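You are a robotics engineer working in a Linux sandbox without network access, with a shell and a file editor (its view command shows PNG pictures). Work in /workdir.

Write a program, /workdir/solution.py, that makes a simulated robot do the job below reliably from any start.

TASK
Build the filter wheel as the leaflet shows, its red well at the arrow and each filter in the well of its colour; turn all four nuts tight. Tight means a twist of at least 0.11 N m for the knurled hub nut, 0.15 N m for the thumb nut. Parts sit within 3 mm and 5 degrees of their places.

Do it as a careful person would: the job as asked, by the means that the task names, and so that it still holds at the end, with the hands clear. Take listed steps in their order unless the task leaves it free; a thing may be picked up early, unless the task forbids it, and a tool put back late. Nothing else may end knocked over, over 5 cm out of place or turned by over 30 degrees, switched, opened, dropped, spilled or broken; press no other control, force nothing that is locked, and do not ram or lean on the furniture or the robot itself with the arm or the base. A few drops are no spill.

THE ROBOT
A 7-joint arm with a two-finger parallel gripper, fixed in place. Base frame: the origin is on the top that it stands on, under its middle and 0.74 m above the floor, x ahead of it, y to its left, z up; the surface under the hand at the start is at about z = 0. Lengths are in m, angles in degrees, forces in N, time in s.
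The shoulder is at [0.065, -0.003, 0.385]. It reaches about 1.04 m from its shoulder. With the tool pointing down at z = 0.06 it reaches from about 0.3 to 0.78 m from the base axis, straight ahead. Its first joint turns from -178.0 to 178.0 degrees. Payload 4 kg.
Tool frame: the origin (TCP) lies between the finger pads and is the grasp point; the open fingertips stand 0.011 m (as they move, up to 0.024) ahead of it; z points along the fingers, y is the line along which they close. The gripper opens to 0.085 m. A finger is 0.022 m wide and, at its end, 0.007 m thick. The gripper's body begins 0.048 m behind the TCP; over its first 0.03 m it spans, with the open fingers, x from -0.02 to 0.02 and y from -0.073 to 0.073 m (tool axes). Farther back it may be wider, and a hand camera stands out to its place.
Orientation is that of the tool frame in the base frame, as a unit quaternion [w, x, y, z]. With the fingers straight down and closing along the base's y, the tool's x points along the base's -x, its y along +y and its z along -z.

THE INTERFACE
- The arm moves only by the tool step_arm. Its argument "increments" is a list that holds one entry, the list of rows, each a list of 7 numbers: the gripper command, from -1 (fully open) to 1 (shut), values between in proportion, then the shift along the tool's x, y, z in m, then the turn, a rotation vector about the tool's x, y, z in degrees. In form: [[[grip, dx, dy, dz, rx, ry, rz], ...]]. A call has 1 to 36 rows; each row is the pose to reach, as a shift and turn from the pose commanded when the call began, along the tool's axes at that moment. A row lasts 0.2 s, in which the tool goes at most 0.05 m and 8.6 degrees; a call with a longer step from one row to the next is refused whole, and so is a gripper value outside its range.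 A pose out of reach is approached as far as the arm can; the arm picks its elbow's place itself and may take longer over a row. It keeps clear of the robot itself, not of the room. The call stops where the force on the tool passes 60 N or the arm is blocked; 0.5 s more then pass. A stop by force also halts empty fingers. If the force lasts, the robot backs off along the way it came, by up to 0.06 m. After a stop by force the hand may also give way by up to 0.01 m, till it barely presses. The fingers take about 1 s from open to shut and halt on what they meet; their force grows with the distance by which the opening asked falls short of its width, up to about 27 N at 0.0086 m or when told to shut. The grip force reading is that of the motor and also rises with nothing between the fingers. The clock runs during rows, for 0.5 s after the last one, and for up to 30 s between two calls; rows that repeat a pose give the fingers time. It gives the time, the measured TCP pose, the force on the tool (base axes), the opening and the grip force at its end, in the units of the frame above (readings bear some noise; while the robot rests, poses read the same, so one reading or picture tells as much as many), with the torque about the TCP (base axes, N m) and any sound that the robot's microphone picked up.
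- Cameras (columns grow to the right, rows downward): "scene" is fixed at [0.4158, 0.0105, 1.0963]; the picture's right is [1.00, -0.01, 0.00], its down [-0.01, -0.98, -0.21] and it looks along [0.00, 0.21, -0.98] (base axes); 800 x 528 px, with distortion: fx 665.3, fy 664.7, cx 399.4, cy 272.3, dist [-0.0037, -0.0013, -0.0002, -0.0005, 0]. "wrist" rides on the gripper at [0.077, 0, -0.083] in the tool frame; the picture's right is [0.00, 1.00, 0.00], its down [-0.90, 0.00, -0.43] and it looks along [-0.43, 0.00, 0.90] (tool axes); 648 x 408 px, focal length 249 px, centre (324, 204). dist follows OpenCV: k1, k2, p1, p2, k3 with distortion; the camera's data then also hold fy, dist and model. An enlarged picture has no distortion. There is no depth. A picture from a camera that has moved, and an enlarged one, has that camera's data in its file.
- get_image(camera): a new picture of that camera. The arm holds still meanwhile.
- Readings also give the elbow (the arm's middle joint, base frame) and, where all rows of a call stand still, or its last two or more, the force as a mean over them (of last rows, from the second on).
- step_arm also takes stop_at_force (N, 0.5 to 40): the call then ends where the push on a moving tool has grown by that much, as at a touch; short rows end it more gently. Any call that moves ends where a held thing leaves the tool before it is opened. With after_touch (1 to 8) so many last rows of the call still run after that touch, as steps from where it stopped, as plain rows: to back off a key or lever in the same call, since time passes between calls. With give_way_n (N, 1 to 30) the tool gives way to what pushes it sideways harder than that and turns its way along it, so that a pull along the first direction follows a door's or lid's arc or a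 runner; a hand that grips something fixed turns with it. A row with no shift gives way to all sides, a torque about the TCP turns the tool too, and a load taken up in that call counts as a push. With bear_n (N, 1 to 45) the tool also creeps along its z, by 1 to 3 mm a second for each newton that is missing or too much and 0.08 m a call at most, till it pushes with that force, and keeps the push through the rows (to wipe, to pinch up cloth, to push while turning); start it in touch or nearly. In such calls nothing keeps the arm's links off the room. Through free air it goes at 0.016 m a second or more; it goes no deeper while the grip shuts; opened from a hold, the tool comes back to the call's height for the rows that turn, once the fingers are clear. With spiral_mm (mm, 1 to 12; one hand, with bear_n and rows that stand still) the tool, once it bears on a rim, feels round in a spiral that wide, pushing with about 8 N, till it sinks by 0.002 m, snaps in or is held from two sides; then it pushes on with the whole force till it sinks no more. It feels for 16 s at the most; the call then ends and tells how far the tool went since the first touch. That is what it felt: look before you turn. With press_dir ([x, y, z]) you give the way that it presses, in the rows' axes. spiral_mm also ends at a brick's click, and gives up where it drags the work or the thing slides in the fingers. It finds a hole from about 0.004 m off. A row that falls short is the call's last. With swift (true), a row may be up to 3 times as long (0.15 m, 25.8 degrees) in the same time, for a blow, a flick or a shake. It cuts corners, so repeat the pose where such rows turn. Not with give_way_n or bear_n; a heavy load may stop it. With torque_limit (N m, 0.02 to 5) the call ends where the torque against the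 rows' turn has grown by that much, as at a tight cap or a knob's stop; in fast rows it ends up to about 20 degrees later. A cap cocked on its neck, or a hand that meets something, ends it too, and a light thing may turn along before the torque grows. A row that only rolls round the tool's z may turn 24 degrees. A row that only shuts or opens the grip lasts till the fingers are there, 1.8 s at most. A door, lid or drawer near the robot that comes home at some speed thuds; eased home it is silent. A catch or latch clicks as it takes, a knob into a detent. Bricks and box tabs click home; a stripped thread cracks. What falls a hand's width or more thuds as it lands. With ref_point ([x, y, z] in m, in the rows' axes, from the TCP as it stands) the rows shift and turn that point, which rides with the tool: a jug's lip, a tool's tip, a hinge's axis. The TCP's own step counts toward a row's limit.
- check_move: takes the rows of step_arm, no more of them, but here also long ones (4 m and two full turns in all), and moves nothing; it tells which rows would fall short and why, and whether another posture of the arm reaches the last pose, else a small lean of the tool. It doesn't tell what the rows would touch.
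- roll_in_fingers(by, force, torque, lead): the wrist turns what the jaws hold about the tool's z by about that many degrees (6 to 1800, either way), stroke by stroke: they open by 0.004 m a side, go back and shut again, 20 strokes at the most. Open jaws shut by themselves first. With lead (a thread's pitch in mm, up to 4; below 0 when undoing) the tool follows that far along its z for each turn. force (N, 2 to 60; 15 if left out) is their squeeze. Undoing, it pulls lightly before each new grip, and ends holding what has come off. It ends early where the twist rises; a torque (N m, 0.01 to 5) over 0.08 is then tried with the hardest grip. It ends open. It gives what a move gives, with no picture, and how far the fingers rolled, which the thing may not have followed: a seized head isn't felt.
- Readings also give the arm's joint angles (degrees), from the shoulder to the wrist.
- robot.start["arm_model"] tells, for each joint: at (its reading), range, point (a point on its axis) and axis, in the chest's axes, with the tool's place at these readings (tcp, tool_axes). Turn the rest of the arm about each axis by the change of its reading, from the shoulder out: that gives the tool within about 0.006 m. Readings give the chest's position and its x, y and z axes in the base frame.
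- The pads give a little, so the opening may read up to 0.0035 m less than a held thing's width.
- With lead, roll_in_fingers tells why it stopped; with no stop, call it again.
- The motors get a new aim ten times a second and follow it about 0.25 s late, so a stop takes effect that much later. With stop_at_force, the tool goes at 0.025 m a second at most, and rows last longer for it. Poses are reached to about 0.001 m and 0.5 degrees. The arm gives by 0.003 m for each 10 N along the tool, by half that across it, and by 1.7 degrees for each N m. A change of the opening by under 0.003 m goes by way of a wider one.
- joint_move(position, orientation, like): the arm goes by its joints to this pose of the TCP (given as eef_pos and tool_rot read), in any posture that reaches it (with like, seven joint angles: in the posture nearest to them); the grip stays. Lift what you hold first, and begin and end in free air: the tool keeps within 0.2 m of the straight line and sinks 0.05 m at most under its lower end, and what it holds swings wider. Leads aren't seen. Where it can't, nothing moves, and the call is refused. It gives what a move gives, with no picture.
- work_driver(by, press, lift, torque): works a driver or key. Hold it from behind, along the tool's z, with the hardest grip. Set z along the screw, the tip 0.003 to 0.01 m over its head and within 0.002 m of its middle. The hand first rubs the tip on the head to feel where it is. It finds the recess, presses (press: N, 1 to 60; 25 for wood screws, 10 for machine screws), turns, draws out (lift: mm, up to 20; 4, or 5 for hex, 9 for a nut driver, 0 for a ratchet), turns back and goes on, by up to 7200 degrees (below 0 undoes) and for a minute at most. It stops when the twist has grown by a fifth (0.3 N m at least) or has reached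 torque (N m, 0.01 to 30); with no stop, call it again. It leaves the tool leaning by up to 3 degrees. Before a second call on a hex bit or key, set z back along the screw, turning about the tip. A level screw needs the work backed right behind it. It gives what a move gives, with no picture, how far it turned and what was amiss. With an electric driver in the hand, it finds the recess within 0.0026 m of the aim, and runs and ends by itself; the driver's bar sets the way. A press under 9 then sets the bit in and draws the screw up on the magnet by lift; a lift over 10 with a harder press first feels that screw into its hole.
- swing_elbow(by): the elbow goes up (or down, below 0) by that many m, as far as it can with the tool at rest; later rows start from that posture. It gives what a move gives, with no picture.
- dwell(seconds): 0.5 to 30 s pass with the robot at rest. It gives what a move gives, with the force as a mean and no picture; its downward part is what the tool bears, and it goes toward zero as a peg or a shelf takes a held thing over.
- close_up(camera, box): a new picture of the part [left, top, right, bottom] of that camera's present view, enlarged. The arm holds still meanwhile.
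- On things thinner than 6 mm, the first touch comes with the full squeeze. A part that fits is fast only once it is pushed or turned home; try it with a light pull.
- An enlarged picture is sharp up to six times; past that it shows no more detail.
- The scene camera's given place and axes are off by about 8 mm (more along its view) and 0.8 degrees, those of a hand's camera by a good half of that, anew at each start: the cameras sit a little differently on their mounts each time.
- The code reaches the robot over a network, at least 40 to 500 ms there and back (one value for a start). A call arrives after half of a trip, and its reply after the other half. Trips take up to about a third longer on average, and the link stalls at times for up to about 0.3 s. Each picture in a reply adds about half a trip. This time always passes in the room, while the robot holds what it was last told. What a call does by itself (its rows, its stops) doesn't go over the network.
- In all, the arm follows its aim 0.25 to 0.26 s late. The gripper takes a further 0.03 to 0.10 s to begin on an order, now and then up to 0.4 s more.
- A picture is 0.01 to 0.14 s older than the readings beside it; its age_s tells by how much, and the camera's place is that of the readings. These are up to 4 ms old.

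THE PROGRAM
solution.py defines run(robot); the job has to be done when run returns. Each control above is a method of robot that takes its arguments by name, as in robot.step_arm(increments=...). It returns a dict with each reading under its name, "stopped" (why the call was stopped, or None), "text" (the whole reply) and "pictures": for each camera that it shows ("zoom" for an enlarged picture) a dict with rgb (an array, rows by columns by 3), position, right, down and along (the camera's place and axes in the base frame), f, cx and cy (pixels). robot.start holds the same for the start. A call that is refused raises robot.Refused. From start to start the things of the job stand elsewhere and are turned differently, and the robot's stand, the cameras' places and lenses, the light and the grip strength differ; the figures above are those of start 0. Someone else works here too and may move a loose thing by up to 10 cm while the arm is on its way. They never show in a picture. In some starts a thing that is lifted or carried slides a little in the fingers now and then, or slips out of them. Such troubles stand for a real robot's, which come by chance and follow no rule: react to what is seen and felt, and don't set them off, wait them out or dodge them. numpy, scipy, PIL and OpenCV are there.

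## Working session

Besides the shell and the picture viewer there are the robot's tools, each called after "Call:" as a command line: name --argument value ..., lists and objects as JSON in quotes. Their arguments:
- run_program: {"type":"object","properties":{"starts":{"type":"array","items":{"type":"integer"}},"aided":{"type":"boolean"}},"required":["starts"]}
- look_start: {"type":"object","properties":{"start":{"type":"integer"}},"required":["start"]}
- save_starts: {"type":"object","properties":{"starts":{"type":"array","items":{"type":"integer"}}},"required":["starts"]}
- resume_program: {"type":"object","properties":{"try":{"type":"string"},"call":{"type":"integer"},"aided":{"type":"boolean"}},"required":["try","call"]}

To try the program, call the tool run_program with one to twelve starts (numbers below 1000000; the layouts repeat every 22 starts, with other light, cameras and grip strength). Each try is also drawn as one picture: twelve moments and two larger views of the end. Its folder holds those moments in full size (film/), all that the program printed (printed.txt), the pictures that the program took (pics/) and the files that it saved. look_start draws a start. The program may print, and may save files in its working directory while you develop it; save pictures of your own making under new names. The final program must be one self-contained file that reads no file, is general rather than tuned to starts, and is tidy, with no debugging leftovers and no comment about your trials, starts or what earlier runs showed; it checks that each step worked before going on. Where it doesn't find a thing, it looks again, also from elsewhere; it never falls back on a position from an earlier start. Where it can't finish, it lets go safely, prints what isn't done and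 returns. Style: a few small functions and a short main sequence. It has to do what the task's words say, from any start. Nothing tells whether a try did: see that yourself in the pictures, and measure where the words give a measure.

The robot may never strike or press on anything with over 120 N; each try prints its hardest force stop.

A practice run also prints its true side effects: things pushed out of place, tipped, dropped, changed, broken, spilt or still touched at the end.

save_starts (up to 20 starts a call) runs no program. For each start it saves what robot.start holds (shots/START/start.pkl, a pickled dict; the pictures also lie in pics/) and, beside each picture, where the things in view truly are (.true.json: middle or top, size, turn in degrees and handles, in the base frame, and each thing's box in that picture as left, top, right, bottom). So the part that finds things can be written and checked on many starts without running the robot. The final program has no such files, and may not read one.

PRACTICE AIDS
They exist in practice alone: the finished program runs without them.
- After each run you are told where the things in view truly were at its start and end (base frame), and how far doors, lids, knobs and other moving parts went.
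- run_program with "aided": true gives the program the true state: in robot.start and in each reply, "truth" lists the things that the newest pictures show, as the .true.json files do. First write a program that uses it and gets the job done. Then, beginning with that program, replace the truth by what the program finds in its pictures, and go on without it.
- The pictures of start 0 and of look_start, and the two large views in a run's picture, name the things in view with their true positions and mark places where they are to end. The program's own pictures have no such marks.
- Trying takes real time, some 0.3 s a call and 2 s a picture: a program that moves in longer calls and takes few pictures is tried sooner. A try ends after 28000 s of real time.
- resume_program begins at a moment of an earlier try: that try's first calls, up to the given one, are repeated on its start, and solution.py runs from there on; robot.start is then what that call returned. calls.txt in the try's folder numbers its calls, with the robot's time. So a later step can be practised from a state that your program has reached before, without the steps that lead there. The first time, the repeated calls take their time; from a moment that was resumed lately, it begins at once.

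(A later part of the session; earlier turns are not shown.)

```bash
cd /workdir && sed -n 218,262p src/b_vision.py; for s in 200 201 202 203 204 205; do echo "######## $s"; grep -E "=====|DROP|located|picked|set down|RECOVERED|>>>|NOT THERE|SEARCH|CANNOT" runs/017_start$s/log.txt | cut -c1-230; done
```

```text
def close_edges(kind, eye):
    """The edges that a part shows to an eye close by, both in its own frame."""
    if kind == 'spacer':
        return joined(ring(UP * KINDS[kind].height * MM, radius * MM) for radius in (7.5, 4.4))
    if kind == 'cover':
        tubes = ((np.zeros(3), (21.4, 16.4), 18.4), (SENSOR * [1, 1, 0], (16.4, 12.7), 13.4))
        return joined([silhouette(polygon(COVER_CORNERS, 30), eye, 0, 5.8)]
                      + [silhouette(ring(centre, radius * MM), eye, 6.5, top, radius == radii[0])
                         for centre, radii, top in tubes for radius in radii])
    return part_edges(kind)


def flank_edges(picture, point, radius, height):
    """The two sides of an upright cylinder as this picture sees them."""
    across = radius * unit(bearing(picture.position - point) + 90)
    return joined(line(point + side, point + side + UP * height, 12) for side in (across, -across))


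def wheel_yaw(picture, point, z=9.3 * MM):
    """The wheel's yaw, from the colours of the rings round its wells."""
    tints = {'red': (2, -1, -1), 'yellow': (1, 1, -2), 'green': (-1, 2, -1), 'blue': (-1.5, -0.5, 2), 'purple': (1, -2, 1)}
    points = joined(ring(well_place(colour) + UP * z, 17.4 * MM, 16) for colour in tints)[0]
    wanted = np.repeat(list(tints.values()), 16, 0)
    return best_of(lambda poses: (picture.sample(placed(points, poses)) * wanted).sum((1, 2)),
                   [point[0]], [point[1]], np.arange(-180, 180, 1.5))[0][2]


def examine(picture, name, point, score):
    """Checks a ring pattern against the rest of that kind's looks. Gives the Thing, or None."""
    kind, pose = KINDS[name], point.copy()
    face = ring(point + UP * kind.face[1] * MM, kind.face[0] * MM)[0]
    if not picture.shows(face).all():
        return None
    table = table_colour(picture, point)
    colour = colour_name(picture.sample(face), table)
    if colour not in kind.colours:
        return None
    if name == 'wheel':
        pose[2] = wheel_yaw(picture, point)
    if name in KEYED:
        yaws = span(pose[2], 3 if name == 'wheel' else 180, 1)
        pose, score = best_of(lambda poses: picture.edge_score(*edges_at(part_edges(name), poses)),
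                              [point[0]], [point[1]], yaws)
    if name == 'cell':
######## 200
[22/14] ===== spacer
[26/16] located spacer white [1.18  2.758 0.   ] [ 282.802 -140.775    0.   ] 0.5831 lean 0 floor 0.0 TRUE spacer sleeve [0.283, -0.141, 0.019] tilt 0 yaw 161.0
[32/17] picked [  0.264 -32.286   0.046   0.      0.   ] err [ 0.798  0.875 -0.516] width 0.0156 to 0 0
[36/18] DROP spacer [  0.33  -31.703   0.085 -90.03   20.207]
[41/19] NOT THERE Thing(kind='spacer', pose=array([  0.332,  -0.186, -89.323]), colour='white', score=1.2, lean=0, floor=0)
[45/21] located spacer white [ 0.157 -1.944  0.   ] [532.909 149.164   0.   ] 0.5576 lean 0 floor 0.0 TRUE spacer sleeve [0.533, 0.149, 0.019] tilt 0 yaw 33.0
[50/22] picked [  0.496  17.506   0.046 -10.      0.   ] err [ 0.791  0.336 -0.316] width 0.0146 to 0 0
[52/23] RECOVERED spacer 120.5
[55/23] set down [  0.481  16.245   0.047 -29.948   0.   ] True [0.521 0.134 0.   ] lift 0.001
[57/23] ===== white cell
[63/25] located cell white [0.391 0.014 0.   ] [ 420.657 -181.436    0.   ] 0.8287 lean 0 floor 0.0 TRUE filter cell [0.421, -0.181, 0.008] tilt 0 yaw 168.0
[68/26] picked [  0.404 -26.706   0.032   0.      0.   ] err [-0.157  0.136 -0.355] width 0.0277 to 0 0
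[72/27] DROP white cell [  0.359 -27.627   0.061 -60.297  53.998]
[77/28] NOT THERE Thing(kind='cell', pose=array([  0.379,  -0.192, -61.101]), colour='white', score=1.2, lean=0, floor=0)
[81/30] located cell white [-0.339  0.028  0.   ] [ 412.687 -238.484    0.   ] 0.8414 lean 0 floor 0.0 TRUE filter cell [0.413, -0.238, 0.008] tilt 180 yaw 9.0
[86/31] picked [  0.426 -34.066   0.032   0.      0.   ] err [ 0.313 -0.416  0.345] width 0.0283 to 0 0
[88/32] RECOVERED white cell 185.6
[91/32] set down [  0.42  -35.703   0.033   0.      0.   ] True [ 0.401 -0.245 -0.   ] lift 0.001
[93/32] ===== hub nut
[99/34] located hub nut red [-0.171 -0.484  0.   ] [ 509.219 -144.944    0.   ] 0.7969 lean 0 floor 0.0 TRUE knurled hub nut [0.51, -0.146, 0.006] tilt 0 yaw 23.0
[104/35] picked [  0.472 -17.883   0.027   0.      0.   ] err [ 0.281 -0.356 -0.092] width 0.0256 to 0 0
[108/36] DROP hub nut [  0.361 -27.517   0.084  -0.327  20.053]
[113/37] NOT THERE Thing(kind='hub nut', pose=array([ 0.388, -0.171, -9.899]), colour='red', score=1.2, lean=0, floor=0)
[116/38] NOT THERE Thing(kind='hub nut', pose=array([ 0.395, -0.216,  0.   ]), colour='red', score=np.float64(0.6191026027105526), lean=90, floor=0.0)
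[116/38] SEARCH [ 0.396 -0.184  0.   ]
[122/40] NOT THERE Thing(kind='hub nut', pose=array([ 0.394, -0.217,  0.   ]), colour=None, score=np.float64(0.706344026601649), lean=90, floor=0.0)
[122/40] SEARCH None
[136/51] located hub nut None [-0.7    2.838  0.   ] [ 390.925 -216.26  -180.   ] 0.7584 lean 90 floor 0.0 TRUE knurled hub nut [0.393, -0.217, 0.012] tilt 90 yaw -90.0
[140/51] picked [  0.395 -33.165   0.032 -56.835   0.   ] err [ 0.075 -0.84   0.342] width 0.012 to 0 90
[144/51] set down [  0.361 -31.703   0.034   0.      0.   ] True [ 0.367 -0.19   0.   ] lift 0.001
[150/53] located hub nut None [ 0.669  1.502 -0.186] [ 365.937 -191.026 -121.5  ] 0.7402 lean 90 floor 0.0 TRUE knurled hub nut [0.367, -0.189, 0.012] tilt 90 yaw -32.0
[154/53] picked [  0.361 -33.756   0.028 -87.744 -36.   ] err [-1.093  0.162  0.442] width 0.024 to 54 0
[160/53] set down [  0.36  -26.228   0.024  92.525  54.   ] True [ 0.39  -0.145  0.003] lift 0.0045
[166/55] located hub nut red [-0.26  -0.533 66.402] [ 390.415 -144.156    0.   ] 0.8445 lean 0 floor 0.0 TRUE knurled hub nut [0.391, -0.144, 0.006] tilt 0 yaw 88.0
[172/56] picked [  0.36  -23.571   0.027   0.      0.   ] err [ 0.085 -0.344 -0.592] width 0.0241 to 0 0
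[174/57] RECOVERED hub nut 360.4
[177/57] set down [  0.36  -27.703   0.027   0.      0.   ] True [ 0.379 -0.167  0.   ] lift 0.001
[179/57] ===== thumb nut
[185/59] located thumb nut yellow [-3.815  2.544  0.   ] [ 645.316 -411.521    0.   ] 0.8639 lean 0 floor 0.0 TRUE filter cell [0.538, -0.357, 0.008] tilt 0 yaw 156.0
[190/60] picked [  0.716 -35.11    0.028   0.      0.   ] err [ 0.284 -0.079  0.134] width 0.0228 to 0 0
[194/61] DROP thumb nut [  0.689 -31.79    0.06  -59.793  53.818]
[199/62] NOT THERE Thing(kind='thumb nut', pose=array([  0.645,  -0.386, -56.199]), colour='yellow', score=1.2, lean=0, floor=0)
[203/64] located thumb nut yellow [-0.513 -0.537  0.   ] [ 656.923 -281.838    0.   ] 0.8292 lean 0 floor 0.0 TRUE thumb nut [0.657, -0.283, 0.007] tilt 0 yaw 173.0
[208/65] picked [  0.66  -25.274   0.028   0.      0.   ] err [-0.323 -0.762 -0.366] width 0.021 to 0 0
[210/66] RECOVERED thumb nut 417.7
[213/66] set down [  0.66  -23.703   0.029   0.      0.   ] True [ 0.665 -0.266 -0.   ] lift 0.001
[215/66] ===== thumb nut
[221/68] located thumb nut yellow [-0.266 -0.057  1.528] [ 665.334 -265.983    0.   ] 0.8765 lean 0 floor 0.0 TRUE thumb nut [0.666, -0.266, 0.007] tilt 0 yaw 179.0
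[227/69] picked [  0.661 -23.721   0.028   0.      0.   ] err [ 0.166 -0.717 -0.866] width 0.0212 to 0 0
[231/70] DROP thumb nut [  0.63  -27.696   0.06   29.714  48.157]
[237/72] located thumb nut yellow [-28.     -3.359  22.672] [ 665.872 -288.745    3.   ] 0.8231 lean 90 floor 0.0 TRUE thumb nut [0.664, -0.289, 0.011] tilt 90 yaw -88.0
[242/72] picked [  0.671 -25.481   0.031  28.481   0.   ] err [-0.172 -0.155  0.434] width 0.0214 to 0 90
[246/72] set down [  0.66  -23.691   0.032 -90.012   0.   ] True [ 0.664 -0.265  0.   ] lift 0.001
[252/74] located thumb nut yellow [ 0.199 -0.275 -0.374] [ 663.914 -264.355 -113.   ] 0.9275 lean 90 floor 0.0 TRUE thumb nut [0.665, -0.263, 0.011] tilt 90 yaw 157.0
[256/74] picked [  0.659 -24.666   0.028 -88.334 -36.   ] err [ 0.697 -0.18  -0.809] width 0.0216 to 54 0
[261/74] set down [  0.497 -20.592   0.024  30.889  54.   ] True [ 0.54  -0.172  0.002] lift 0.0034
[267/76] located thumb nut yellow [ 0.234 -0.557 10.348] [ 539.768 -171.52     0.   ] 0.8665 lean 0 floor 0.0 TRUE thumb nut [0.541, -0.172, 0.007] tilt 0 yaw -147.0
[272/77] picked [  0.51  -19.672   0.028   0.      0.   ] err [-0.168  0.72  -0.666] width 0.0228 to 0 0
[274/78] RECOVERED thumb nut 525.2
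[277/78] set down [  0.51  -19.703   0.029   0.      0.   ] True [ 0.54  -0.172 -0.   ] lift 0.001
######## 201
[22/14] ===== white cell
[26/16] located cell white [-14.983  13.235   0.   ] [530.623  28.058   0.   ] 0.8169 lean 0 floor 0.0 TRUE filter cell [0.531, 0.029, 0.008] tilt 0 yaw -98.0
[32/17] picked [0.471 3.412 0.032 0.    0.   ] err [-0.423 -0.258  1.314] width 0.0277 to 0 0
[36/18] DROP white cell [  0.419   1.681   0.059 -30.087  48.106]
[42/20] located cell white [ -24.124   12.9   -183.342] [525.351 -12.515 151.5  ] 0.9734 lean 90 floor 0.0 TRUE filter cell [0.525, -0.013, 0.014] tilt 90 yaw -119.0
[46/20] picked [  0.456  -0.908   0.029 152.408 -36.   ] err [ 0.207 -0.583  0.222] width 0.0274 to 54 0
[50/20] set down [ 0.352 15.506  0.024 62.184 54.   ] True [0.403 0.109 0.006] lift 0.0058
[56/22] located cell white [ 0.473  1.559 77.831] [402.46  107.825   0.   ] 0.8031 lean 0 floor 0.0 TRUE filter cell [0.403, 0.108, 0.008] tilt 180 yaw 180.0
[61/23] picked [  0.359  17.477   0.032 -30.      0.   ] err [0.34  0.475 0.214] width 0.0277 to 0 0
[63/24] RECOVERED white cell 157.6
[66/24] set down [0.36  9.69  0.033 0.    0.   ] True [0.415 0.061 0.   ] lift 0.001
[68/24] ===== hub nut
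[74/26] located hub nut red [-0.031 -0.185  0.   ] [535.982  89.57    0.   ] 0.8157 lean 0 floor 0.0 TRUE knurled hub nut [0.536, 0.09, 0.006] tilt 0 yaw -123.0
[79/27] picked [ 0.484 10.657  0.027  0.     0.   ] err [-0.282 -0.37  -0.224] width 0.026 to 0 0
[83/28] DROP hub nut [ 0.51  13.81   0.059 89.728 48.119]
[89/30] located hub nut red [-10.923  -6.042  92.983] [561.133 147.328   0.   ] 0.8131 lean 0 floor 0.0 TRUE knurled hub nut [0.561, 0.148, 0.006] tilt 0 yaw 1.0
[94/31] picked [ 0.522 16.383  0.027  0.     0.   ] err [ 0.167 -0.628  0.276] width 0.0241 to 0 0
[96/32] RECOVERED hub nut 218.8
[99/32] set down [ 0.54  17.69   0.028  0.     0.   ] True [0.575 0.164 0.   ] lift 0.001
[101/32] ===== thumb nut
[107/34] located thumb nut yellow [-19.942  12.964   0.   ] [808.053 116.845   0.   ] 0.9072 lean 0 floor 0.0 TRUE filter cell [0.713, 0.109, 0.008] tilt 0 yaw -16.0
[113/35] picked [ 0.755  8.878  0.03   0.    10.   ] err [ 0.241  1.013 -0.14 ] width 0.0224 to 10 0
[118/36] set down [ 0.568 25.69   0.031  0.    10.   ] True [0.573 0.247 0.   ] lift 0.001
[124/38] located thumb nut yellow [-0.532 -0.015 16.99 ] [573.741 246.591   0.   ] 0.8553 lean 0 floor 0.0 TRUE knurled hub nut [0.575, 0.164, 0.006] tilt 0 yaw -6.0
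[129/39] picked [ 0.57  25.641  0.028  0.     0.   ] err [-0.241 -0.791  1.303] width 0.0223 to 0 0
[133/40] DROP thumb nut [ 0.629 29.746  0.06  90.116 53.786]
[139/42] located thumb nut yellow [ -0.737 -16.889  94.208] [595.382 350.207   0.   ] 0.8004 lean 0 floor 0.0 TRUE filter cell [0.584, 0.386, 0.008] tilt 0 yaw -156.0
[144/43] picked [ 0.64  33.19   0.028 60.     0.   ] err [-0.382  0.193 -0.197] width 0.0225 to 0 0
[146/44] RECOVERED thumb nut 307.9
[149/44] set down [ 0.63  29.69   0.029  0.     0.   ] True [ 0.607  0.313 -0.   ] lift 0.001
[151/44] ===== yellow cell
[157/46] located cell yellow [-18.551  11.805   0.   ] [712.661 108.005   0.   ] 0.8485 lean 0 floor 0.0 TRUE filter cell [0.713, 0.109, 0.008] tilt 0 yaw -16.0
[162/47] picked [0.662 9.396 0.032 0.    0.   ] err [-0.561 -0.705  0.114] width 0.0279 to 0 0
[166/48] DROP yellow cell [  0.569   9.649   0.06  -29.874  48.1  ]
[171/49] NOT THERE Thing(kind='cell', pose=array([  0.644,   0.087, -29.515]), colour='yellow', score=1.2, lean=0, floor=0)
[175/51] located cell yellow [-0.943 -0.033  0.   ] [722.683 113.359   0.   ] 0.9002 lean 0 floor 0.0 TRUE filter cell [0.722, 0.114, 0.008] tilt 180 yaw -72.0
[180/52] picked [0.672 9.707 0.032 0.    0.   ] err [ 0.517 -0.259  0.614] width 0.0278 to 0 0
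[182/53] RECOVERED yellow cell 367.0
[185/53] set down [0.66  9.69  0.034 0.    0.   ] True [0.71  0.112 0.   ] lift 0.001
[187/53] ===== thumb nut
[193/55] located thumb nut yellow [ -0.369  -0.67  -63.528] [607.8   313.999   0.   ] 0.7827 lean 0 floor 0.0 TRUE filter cell [0.653, 0.427, 0.008] tilt 0 yaw -163.0
[199/56] picked [ 0.631 29.821  0.028  0.     0.   ] err [0.7   0.001 0.503] width 0.0227 to 0 0
[203/57] DROP thumb nut [ 0.6   29.651  0.059 29.846 53.988]
[209/59] located thumb nut yellow [-1.034  1.217 29.841] [593.693 315.198   0.   ] 0.8657 lean 0 floor 0.0 TRUE spacer sleeve [0.516, 0.407, 0.019] tilt 0 yaw 143.0
[214/60] picked [ 0.62  30.566  0.028  0.     0.   ] err [0.407 0.202 0.003] width 0.023 to 0 0
[216/61] RECOVERED thumb nut 425.1
[219/61] set down [ 0.63  29.69   0.029  0.     0.   ] True [ 0.607  0.313 -0.   ] lift 0.001
######## 202
[24/15] ===== hub nut
[28/17] located hub nut red [1.636 2.166 0.   ] [364.637 150.372   0.   ] 0.7965 lean 0 floor 0.0 TRUE knurled hub nut [0.365, 0.151, 0.006] tilt 0 yaw 58.0
[33/18] picked [ 0.34  26.271  0.027 50.     0.   ] err [ 0.163  0.528 -0.56 ] width 0.0242 to 0 0
[37/19] DROP hub nut [  0.331  44.669   0.059 -90.272  54.423]
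[42/20] NOT THERE Thing(kind='hub nut', pose=array([   0.31 ,    0.217, -122.117]), colour='red', score=1.2, lean=0, floor=0)
[45/21] NOT THERE Thing(kind='hub nut', pose=array([ 0.341,  0.121, 21.5  ]), colour='red', score=np.float64(0.7114239928522118), lean=90, floor=0.0)
[45/21] SEARCH [0.355 0.092 0.   ]
[48/22] SEARCH None
[63/32] NOT THERE Thing(kind='hub nut', pose=array([ 0.343,  0.124, 21.5  ]), colour=None, score=np.float64(0.697204097990802), lean=90, floor=0.0)
[63/32] SEARCH [0.155 0.285 0.   ]
[69/34] NOT THERE Thing(kind='hub nut', pose=array([   0.338,    0.121, -158.5  ]), colour=None, score=np.float64(0.6957756859916311), lean=90, floor=0.0)
[69/34] SEARCH [-0.026  0.287  0.   ]
[71/34] SEARCH [0.301 0.179 0.   ]
[73/34] SEARCH [0.36  0.008 0.   ]
[79/36] NOT THERE Thing(kind='hub nut', pose=array([ 0.339,  0.121, 20.   ]), colour=None, score=np.float64(0.4762201759955895), lean=90, floor=0.0)
[79/36] SEARCH [0.194 0.04  0.   ]
[85/38] NOT THERE Thing(kind='hub nut', pose=array([   0.338,    0.12 , -160.   ]), colour=None, score=np.float64(0.6485145502454481), lean=90, floor=0.0)
[85/38] SEARCH [0.092 0.136 0.   ]
[91/40] NOT THERE Thing(kind='hub nut', pose=array([  0.342,   0.121, 109.   ]), colour=None, score=np.float64(0.499262432292964), lean=40, floor=0.0)
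[91/40] SEARCH [0.61  0.015 0.   ]
[94/41] SEARCH [0.56  0.229 0.   ]
[100/43] NOT THERE Thing(kind='hub nut', pose=array([  0.427,   0.447, -40.   ]), colour=None, score=np.float64(0.8251639255110556), lean=40, floor=0.0)
[100/43] SEARCH [0.438 0.4   0.   ]
[103/44] SEARCH [0.234 0.522 0.   ]
[106/45] SEARCH [0.045 0.55  0.   ]
[109/46] SEARCH [0.596 0.567 0.   ]
[111/46] SEARCH [0.724 0.409 0.   ]
[114/47] SEARCH [0.824 0.157 0.   ]
< truncated lines 184-264 >
....336] width 0.0239 to 0 90
[96/31] set down [  0.479  69.065   0.034 -30.049   0.   ] True [0.231 0.447 0.   ] lift 0.001
[103/33] located hub nut None [  -3.654   -2.145 -182.248] [235.123 449.445  41.5  ] 0.6666 lean 40 floor 0.0 TRUE knurled hub nut [0.234, 0.449, 0.012] tilt 90 yaw -51.0
[109/33] picked [  0.485  68.569   0.03  -27.069  -8.   ] err [-0.906  0.701 -1.05 ] width 0.0239 to 32 0
[113/33] set down [  0.472  69.598   0.027 -30.582  32.   ] True [0.232 0.449 0.006] lift 0.0041
[119/35] located hub nut red [ 5.866  4.988 38.798] [226.282 443.753   0.   ] 0.8492 lean 0 floor 0.0 TRUE knurled hub nut [0.226, 0.444, 0.006] tilt 180 yaw 17.0
[124/36] picked [ 0.474 69.458  0.027  0.     0.   ] err [-0.582 -0.753  0.136] width 0.0255 to 0 0
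[126/37] RECOVERED hub nut 276.2
[129/37] set down [  0.479  69.07    0.028 -30.054   0.   ] True [ 0.232  0.449 -0.   ] lift 0.001
[131/37] ===== white cell
[137/39] located cell white [-3.555  2.178  0.   ] [540.635 136.032   0.   ] 0.814 lean 0 floor 0.0 TRUE filter cell [0.54, 0.137, 0.008] tilt 0 yaw -151.0
[143/40] picked [ 0.5   15.803  0.032  0.     0.   ] err [ 2.565  1.168 -1.726] width 0.0275 to 0 0
[147/41] DROP white cell [  0.421  21.281   0.085 -30.22   20.22 ]
[153/43] located cell white [ -8.53   -0.633 -24.682] [468.571 152.134   0.   ] 0.7578 lean 0 floor 0.0 TRUE filter cell [0.468, 0.152, 0.008] tilt 0 yaw 178.0
[158/44] picked [ 0.436 20.423  0.032  0.     0.   ] err [ 0.129 -0.134 -0.426] width 0.0281 to 0 0
[160/45] RECOVERED white cell 337.3
[163/45] set down [ 0.45  21.016  0.032  0.     0.   ] True [0.48  0.161 0.   ] lift 0.001
[165/45] ===== spacer
[171/47] located spacer white [0.648 0.026 0.   ] [101.499 444.263   0.   ] 0.5952 lean 0 floor 0.0 TRUE spacer sleeve [0.102, 0.444, 0.019] tilt 0 yaw 26.0
[176/48] picked [ 0.446 84.663  0.046  0.     0.   ] err [-0.899 -0.163  0.812] width 0.0155 to 0 0
[180/49] DROP spacer [  0.509 101.001   0.084  30.361  19.881]
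[186/51] located spacer white [23.718 -0.454 46.792] [-71.626 512.755   0.   ] 0.5829 lean 0 floor 0.0 TRUE spacer sleeve [-0.071, 0.513, 0.019] tilt 0 yaw 61.0
[191/52] picked [  0.529 104.397   0.046   0.      0.   ] err [-0.074  0.045  0.212] width 0.0161 to 0 0
[193/53] RECOVERED spacer 398.6
[196/53] set down [  0.54  105.016   0.048   0.      0.   ] True [-0.08  0.52 -0.  ] lift 0.001
[198/53] ===== thumb nut
[204/55] located thumb nut yellow [ 0.363 -0.915  0.   ] [575.65  277.023   0.   ] 0.8573 lean 0 floor 0.0 TRUE filter cell [0.49, 0.279, 0.008] tilt 180 yaw 129.0
[210/56] picked [ 0.585 28.246  0.028  0.     0.   ] err [ 0.85  -0.823  0.462] width 0.0227 to 0 0
[214/57] DROP thumb nut [ 0.54  24.86   0.059 29.933 47.998]
[219/58] NOT THERE Thing(kind='thumb nut', pose=array([ 0.562,  0.244, 26.665]), colour='yellow', score=1.2, lean=0, floor=0)
[223/60] located thumb nut yellow [-0.566  0.422  0.   ] [618.703 303.525   0.   ] 0.7896 lean 0 floor 0.0 TRUE filter cell [0.662, 0.36, 0.008] tilt 0 yaw 143.0
[228/61] picked [ 0.636 28.514  0.028 60.     0.   ] err [0.697 0.675 0.762] width 0.0209 to 0 0
[230/62] RECOVERED thumb nut 467.8
[233/62] set down [ 0.631 25.016  0.03   0.     0.   ] True [ 0.631  0.266 -0.   ] lift 0.001
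######## 204
[22/14] ===== bush
[26/16] located bush orange [-0.904 -1.809  0.   ] [199.577 485.578   0.   ] 0.6969 lean 0 floor 0.0 TRUE bronze bush [0.2, 0.486, 0.006] tilt 0 yaw -76.0
[32/17] picked [ 0.503 73.872  0.029 20.091 10.   ] err [ 0.562 -0.554 -0.552] width 0.0216 to 10 0
[37/18] set down [ 0.447 61.596  0.029  0.    10.   ] True [0.274 0.396 0.   ] lift 0.001
[43/20] located bush orange [ -0.578  -0.164 -32.645] [274.259 395.966   0.   ] 0.8148 lean 0 floor 0.0 TRUE bronze bush [0.274, 0.396, 0.006] tilt 0 yaw -109.0
[49/21] picked [ 0.45  61.582  0.027  0.     0.   ] err [-0.259  1.134  0.39 ] width 0.0218 to 0 0
[53/22] DROP bush [  0.57   45.597   0.06  -59.852  48.165]
[58/23] NOT THERE Thing(kind='bush', pose=array([  0.478,   0.402, -75.691]), colour='orange', score=1.2, lean=0, floor=0)
[62/25] located bush orange [-0.6  1.   0. ] [446.289 505.714  18.5  ] 0.856 lean 90 floor 0.0 TRUE bronze bush [0.446, 0.507, 0.011] tilt 90 yaw 108.0
[62/25] >>> bush: the arm finds no way to get there 121.7 [0.426 0.48  0.122] 0.0853
[68/29] located bush orange [ 0.6 -0.9  0. ] [445.689 506.614  18.5  ] 0.9011 lean 90 floor 0.0 TRUE bronze bush [0.446, 0.507, 0.011] tilt 90 yaw 108.0
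[68/29] >>> bush: the arm finds no way to get there 126.5 [0.427 0.48  0.122] 0.0853
[74/33] located bush orange [-0.   0.4  0. ] [445.689 506.214  18.5  ] 0.8915 lean 90 floor 0.0 TRUE bronze bush [0.446, 0.507, 0.011] tilt 90 yaw 108.0
[74/33] >>> bush: the arm finds no way to get there 131.7 [0.427 0.481 0.123] 0.0853
[80/37] located bush orange [ -0.  -0. 180.] [ 445.689  506.214 -161.5  ] 0.8849 lean 90 floor 0.0 TRUE bronze bush [0.446, 0.507, 0.011] tilt 90 yaw 108.0
[80/37] >>> bush: the arm finds no way to get there 136.7 [0.426 0.48  0.124] 0.0853
[86/41] located bush orange [  -0.4   -0.3 -180. ] [446.089 506.514  18.5  ] 0.9098 lean 90 floor 0.0 TRUE bronze bush [0.446, 0.507, 0.011] tilt 90 yaw 108.0
[86/41] >>> bush: the arm finds no way to get there 141.9 [0.426 0.481 0.124] 0.0853
[92/45] located bush orange [-0.   0.3  0. ] [446.089 506.214  18.5  ] 0.8904 lean 90 floor 0.0 TRUE bronze bush [0.446, 0.507, 0.011] tilt 90 yaw 108.0
[92/45] >>> bush: the arm finds no way to get there 146.6 [0.426 0.481 0.124] 0.0853
[98/49] located bush orange [-0. -0.  0.] [446.089 506.214  18.5  ] 0.9018 lean 90 floor 0.0 TRUE bronze bush [0.446, 0.507, 0.011] tilt 90 yaw 108.0
[98/49] >>> bush: the arm finds no way to get there 151.5 [0.426 0.481 0.125] 0.0853
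[100/51] ===== white cell
[104/53] located cell white [0.142 0.915 0.   ] [322.539 432.818   0.   ] 0.8108 lean 0 floor 0.0 TRUE filter cell [0.323, 0.434, 0.008] tilt 0 yaw 176.0
[109/54] picked [ 0.506 58.76   0.032  0.     0.   ] err [ 1.261  0.782 -0.35 ] width 0.0282 to 0 0
[113/55] DROP white cell [ 0.48  61.614  0.06  59.804 54.066]
[118/56] NOT THERE Thing(kind='cell', pose=array([ 0.275,  0.443, 62.497]), colour='white', score=1.2, lean=0, floor=0)
[122/58] located cell white [-0.185 -0.978  0.   ] [278.423 501.9     0.   ] 0.8195 lean 0 floor 0.0 TRUE filter cell [0.278, 0.502, 0.008] tilt 180 yaw 120.0
[122/58] >>> white cell: the arm finds no way to get there 192.4 [0.281 0.468 0.116] 0.085
[128/62] located cell white [-0.09   0.754  0.   ] [278.513 501.146   0.   ] 0.8037 lean 0 floor 0.0 TRUE filter cell [0.278, 0.502, 0.008] tilt 180 yaw 120.0
[133/63] picked [ 0.533 65.924  0.026 20.518 54.   ] err [0.062 0.124 0.798] width 0.0277 to 54 0
[138/64] set down [ 0.496 61.596  0.028  0.    54.   ] True [0.303 0.449 0.   ] lift 0.001
[144/66] located cell white [ -0.512  -0.516 -24.568] [303.521 449.596   0.   ] 0.7921 lean 0 floor 0.0 TRUE filter cell [0.303, 0.45, 0.008] tilt 180 yaw 95.0
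[149/67] picked [ 0.511 61.558  0.032  0.     0.   ] err [ 0.979 -0.696  0.45 ] width 0.0274 to 0 0
[151/68] RECOVERED white cell 240.2
[154/68] set down [ 0.51  61.596  0.033  0.     0.   ] True [0.303 0.449 0.   ] lift 0.001
[156/68] ===== thumb nut
[162/70] located thumb nut yellow [-0.026  5.137  0.   ] [753.918 178.089   0.   ] 0.8405 lean 0 floor 0.0 TRUE thumb nut [0.753, 0.178, 0.007] tilt 0 yaw -88.0
[168/71] picked [ 0.716 14.394  0.028  0.     0.   ] err [ 0.982 -0.589  0.438] width 0.0223 to 0 0
[172/72] DROP thumb nut [ 0.63  17.573  0.061 29.776 48.324]
[177/73] NOT THERE Thing(kind='thumb nut', pose=array([ 0.675,  0.206, 33.212]), colour='yellow', score=1.2, lean=0, floor=0)
[181/75] located thumb nut yellow [0.587 3.046 0.   ] [536.814 120.244   0.   ] 0.8287 lean 0 floor 0.0 TRUE filter cell [0.367, 0.072, 0.008] tilt 0 yaw -85.0
[186/76] picked [ 0.492 14.154  0.028  0.     0.   ] err [ 0.186 -0.344  0.838] width 0.023 to 0 0
[188/77] RECOVERED thumb nut 295.2
[191/77] set down [ 0.48  13.596  0.03   0.     0.   ] True [ 0.526  0.113 -0.   ] lift 0.001
[193/77] ===== spacer
[199/79] located spacer white [0.135 0.135 0.   ] [371.874 373.445   0.   ] 0.7309 lean 0 floor 0.0 TRUE spacer sleeve [0.372, 0.373, 0.019] tilt 0 yaw 170.0
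[204/80] picked [ 0.487 50.134  0.046 60.     0.   ] err [0.326 0.555 0.188] width 0.015 to 0 0
[208/81] DROP spacer [  0.57   45.498   0.059 -90.243  54.061]
[213/82] NOT THERE Thing(kind='spacer', pose=array([   0.486,    0.38 , -155.108]), colour='white', score=1.2, lean=0, floor=0)
[217/84] located spacer white [ 1.543 -4.476  0.   ] [-13.132 428.95    0.   ] 0.7329 lean 0 floor 0.0 TRUE spacer sleeve [-0.013, 0.43, 0.019] tilt 0 yaw 106.0
[222/85] picked [ 0.435 99.675  0.046  0.     0.   ] err [-0.668 -0.25  -0.812] width 0.0161 to 0 0
[224/86] RECOVERED spacer 359.7
[227/86] set down [  0.45  101.596   0.047   0.      0.   ] True [-0.031  0.44   0.   ] lift 0.001
[229/86] ===== thumb nut
[235/88] located thumb nut yellow [-0.208  0.403 -0.583] [526.515 112.373   0.   ] 0.8512 lean 0 floor 0.0 TRUE filter cell [0.367, 0.072, 0.008] tilt 0 yaw -85.0
[240/89] picked [ 0.48  13.543  0.028  0.     0.   ] err [0.685 0.027 0.238] width 0.0225 to 0 0
[244/90] DROP thumb nut [  0.48   13.495   0.06  -90.004  54.227]
[249/91] NOT THERE Thing(kind='thumb nut', pose=array([  0.532,   0.09 , -90.177]), colour='yellow', score=1.2, lean=0, floor=0)
[253/93] located thumb nut yellow [-0.887 -0.     0.   ] [708.79  202.718   0.   ] 0.8571 lean 180 floor 0.0 TRUE thumb nut [0.708, 0.203, 0.007] tilt 180 yaw -122.0
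[257/93] picked [  0.68   16.594   0.027 -89.242 -36.   ] err [-0.673  0.467 -0.305] width 0.0228 to 54 90
[263/93] set down [ 0.559 11.548  0.024 62.047 54.   ] True [0.615 0.133 0.004] lift 0.0045
[268/94] NOT THERE Thing(kind='thumb nut', pose=array([ 0.615,  0.133, 73.415]), colour='yellow', score=1.2, lean=90, floor=0)
[272/96] located thumb nut yellow [-0.096  0.616  0.   ] [575.931 202.67    0.   ] 0.8521 lean 0 floor 0.0 TRUE thumb nut [0.616, 0.129, 0.011] tilt 90 yaw -18.0
[278/97] picked [ 0.554 21.446  0.028  0.     0.   ] err [-0.731  0.23  -0.362] width 0.0225 to 0 0
[280/98] RECOVERED thumb nut 458.1
[283/98] set down [ 0.569 21.596  0.029  0.     0.   ] True [ 0.59  0.21 -0.  ] lift 0.001
######## 205
[24/15] ===== hub nut
[28/17] located hub nut red [-8.494  6.529  0.   ] [ 37.972 346.5     0.   ] 0.8057 lean 0 floor 0.0 TRUE knurled hub nut [0.038, 0.346, 0.006] tilt 0 yaw 56.0
[33/18] picked [ 0.347 93.638  0.027  0.     0.   ] err [ 0.528 -0.4    0.055] width 0.0258 to 0 0
[37/19] DROP hub nut [ 0.329 87.212  0.06  90.29  53.901]
[42/20] NOT THERE Thing(kind='hub nut', pose=array([ 0.054,  0.33 , 84.016]), colour='red', score=1.2, lean=0, floor=0)
[46/22] located hub nut red [-0.43   0.039  0.   ] [ 28.301 344.881   0.   ] 0.8326 lean 0 floor 0.0 TRUE knurled hub nut [0.028, 0.345, 0.006] tilt 0 yaw 66.0
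[51/23] picked [ 0.346 95.251  0.027  0.     0.   ] err [-0.001 -0.181  0.455] width 0.024 to 0 0
[53/24] RECOVERED hub nut 129.8
[56/24] set down [ 0.33  95.256  0.028  0.     0.   ] True [0.03  0.329 0.   ] lift 0.001
[58/24] ===== spacer
[64/26] located spacer white [-4.383  5.321  0.   ] [166.86  384.707   0.   ] 0.6481 lean 0 floor 0.0 TRUE spacer sleeve [0.166, 0.385, 0.019] tilt 0 yaw 13.0
[69/27] picked [ 0.399 74.476  0.046  0.     0.   ] err [ 0.74  -0.007 -0.168] width 0.0145 to 0 0
[73/28] DROP spacer [ 0.512 79.151  0.059  0.454 54.095]
[78/29] NOT THERE Thing(kind='spacer', pose=array([0.163, 0.539, 5.201]), colour='white', score=1.2, lean=0, floor=0)
[86/31] located spacer white [-0.377  0.362  0.   ] [287.854 405.17    0.   ] 0.5719 lean 0 floor 0.0 TRUE spacer sleeve [0.288, 0.405, 0.019] tilt 0 yaw 168.0
[92/32] picked [ 0.465 60.648  0.046 90.     0.   ] err [ 0.246 -0.37   0.732] width 0.0148 to 0 0
[94/33] RECOVERED spacer 200.4
[97/33] set down [ 0.45  55.256  0.048  0.     0.   ] True [0.317 0.369 0.   ] lift 0.001
[99/33] ===== bush
[105/35] located bush orange [-2.039  0.399  0.   ] [382.88  108.908   0.   ] 0.7806 lean 0 floor 0.0 TRUE bronze bush [0.382, 0.11, 0.006] tilt 0 yaw 130.0
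[111/36] picked [ 0.341 18.639  0.027  0.     0.   ] err [0.22  0.792 0.733] width 0.021 to 0 0
[115/37] DROP bush [  0.33   19.044   0.059 -90.062  53.923]
[121/39] located bush orange [ -2.409 -28.564 -89.66 ] [381.784 115.138   0.   ] 0.7944 lean 0 floor 0.0 TRUE bronze bush [0.382, 0.115, 0.006] tilt 180 yaw -35.0
[127/40] picked [ 0.342 19.688  0.027  0.     0.   ] err [-0.184  0.062 -0.267] width 0.0219 to 0 0
[129/41] RECOVERED bush 262.6
[132/41] set down [ 0.33  19.256  0.028  0.     0.   ] True [ 0.371  0.109 -0.   ] lift 0.001
[134/41] ===== blue cell
[140/43] located cell blue [ 0.067 -2.839  0.   ] [669.774 163.147   0.   ] 0.8322 lean 0 floor 0.0 TRUE filter cell [0.669, 0.163, 0.008] tilt 0 yaw -90.0
[145/44] picked [ 0.631 14.979  0.032  0.     0.   ] err [-0.174  0.053 -0.107] width 0.0276 to 0 0
[149/45] DROP blue cell [  0.57   15.265   0.085 -29.922  19.883]
[154/46] NOT THERE Thing(kind='cell', pose=array([  0.621,   0.147, -29.603]), colour='blue', score=1.2, lean=0, floor=0)
[158/48] located cell blue [-0.538  0.766  0.   ] [644.052 126.451   0.   ] 0.8334 lean 0 floor 0.0 TRUE filter cell [0.643, 0.127, 0.008] tilt 0 yaw -124.0
[163/49] picked [ 0.598 12.216  0.032  0.     0.   ] err [-0.652 -0.151  0.093] width 0.0282 to 0 0
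[165/50] RECOVERED blue cell 315.2
[168/50] set down [ 0.599 11.256  0.033  0.     0.   ] True [ 0.649  0.118 -0.   ] lift 0.001
[170/50] ===== thumb nut
[176/52] located thumb nut yellow [ 2.067 -4.895  0.   ] [839.774 201.203   0.   ] 0.8622 lean 0 floor 0.0 TRUE filter cell [0.749, 0.201, 0.008] tilt 0 yaw 123.0
[181/53] picked [ 0.801 14.468  0.031  0.    20.   ] err [ 0.618 -0.418  0.679] width 0.0226 to 20 0
[186/54] set down [ 0.626 23.256  0.032  0.    20.   ] True [0.639 0.249 0.   ] lift 0.001
[192/56] located thumb nut yellow [0.046 0.95  9.256] [639.055 248.03    0.   ] 0.8224 lean 0 floor 0.0 TRUE filter cell [0.589, 0.226, 0.008] tilt 0 yaw 153.0
[197/57] picked [ 0.63  23.187  0.028  0.     0.   ] err [ 0.345  0.17  -0.318] width 0.0228 to 0 0
[201/58] DROP thumb nut [  0.691  31.27    0.083 -90.099 -36.021]
[208/60] located thumb nut yellow [-13.4    13.     -0.399] [655.168 359.915 -81.5  ] 0.8872 lean 90 floor 0.0 TRUE thumb nut [0.592, 0.313, 0.007] tilt 0 yaw 62.0
[212/60] picked [   0.691   30.259    0.028 -111.759  -36.   ] err [0.487 0.359 0.339] width 0.0211 to 54 0
[216/60] set down [ 0.496 14.298  0.024 30.958 54.   ] True [0.552 0.134 0.003] lift 0.0036
[222/62] located thumb nut yellow [-0.778  0.315 45.339] [552.8   133.858   0.   ] 0.8195 lean 0 floor 0.0 TRUE filter cell [0.504, 0.097, 0.008] tilt 0 yaw -162.0
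[227/63] picked [ 0.511 15.196  0.028  0.     0.   ] err [ 0.6    0.642 -0.018] width 0.0228 to 0 0
[229/64] RECOVERED thumb nut 427.0
[232/64] set down [ 0.541 15.256  0.029  0.     0.   ] True [ 0.581  0.142 -0.   ] lift 0.001
```

```bash
cd /workdir && cat pv2.py && python3 pv2.py 4 400 017_start200:25,30,34,51 017_start203:33,35 017_start205:35,39 017_start201:46,51 017_start200:53,55
```

```text
import sys,glob
from PIL import Image,ImageDraw
cols=int(sys.argv[1]); W=int(sys.argv[2]); H=W*408//648
sel=[]
for a in sys.argv[3:]:
    d,idx=a.split(':')
    F=sorted(glob.glob(f'/workdir/runs/*{d}/pics/*_zoom.png')) if '_' not in d else sorted(glob.glob(f'/workdir/runs/{d}/pics/*_zoom.png'))
    for t in idx.split(','):
        r=range(int(t.split('-')[0]),int(t.split('-')[1])+1) if '-' in t[1:] else [int(t)]
        sel+=[(d,n,F[n]) for n in r if n<len(F)]
im=Image.new('RGB',(W*cols,H*((len(sel)+cols-1)//cols)))
for i,(d,n,f) in enumerate(sel):
    p=Image.open(f).convert('RGB').resize((W,H),Image.LANCZOS); ImageDraw.Draw(p).text((3,3),f'{d[-3:]} {n}',fill=(255,0,255),font_size=16); im.paste(p,((i%cols)*W,(i//cols)*H))
im.save('/workdir/v/a.png')
```

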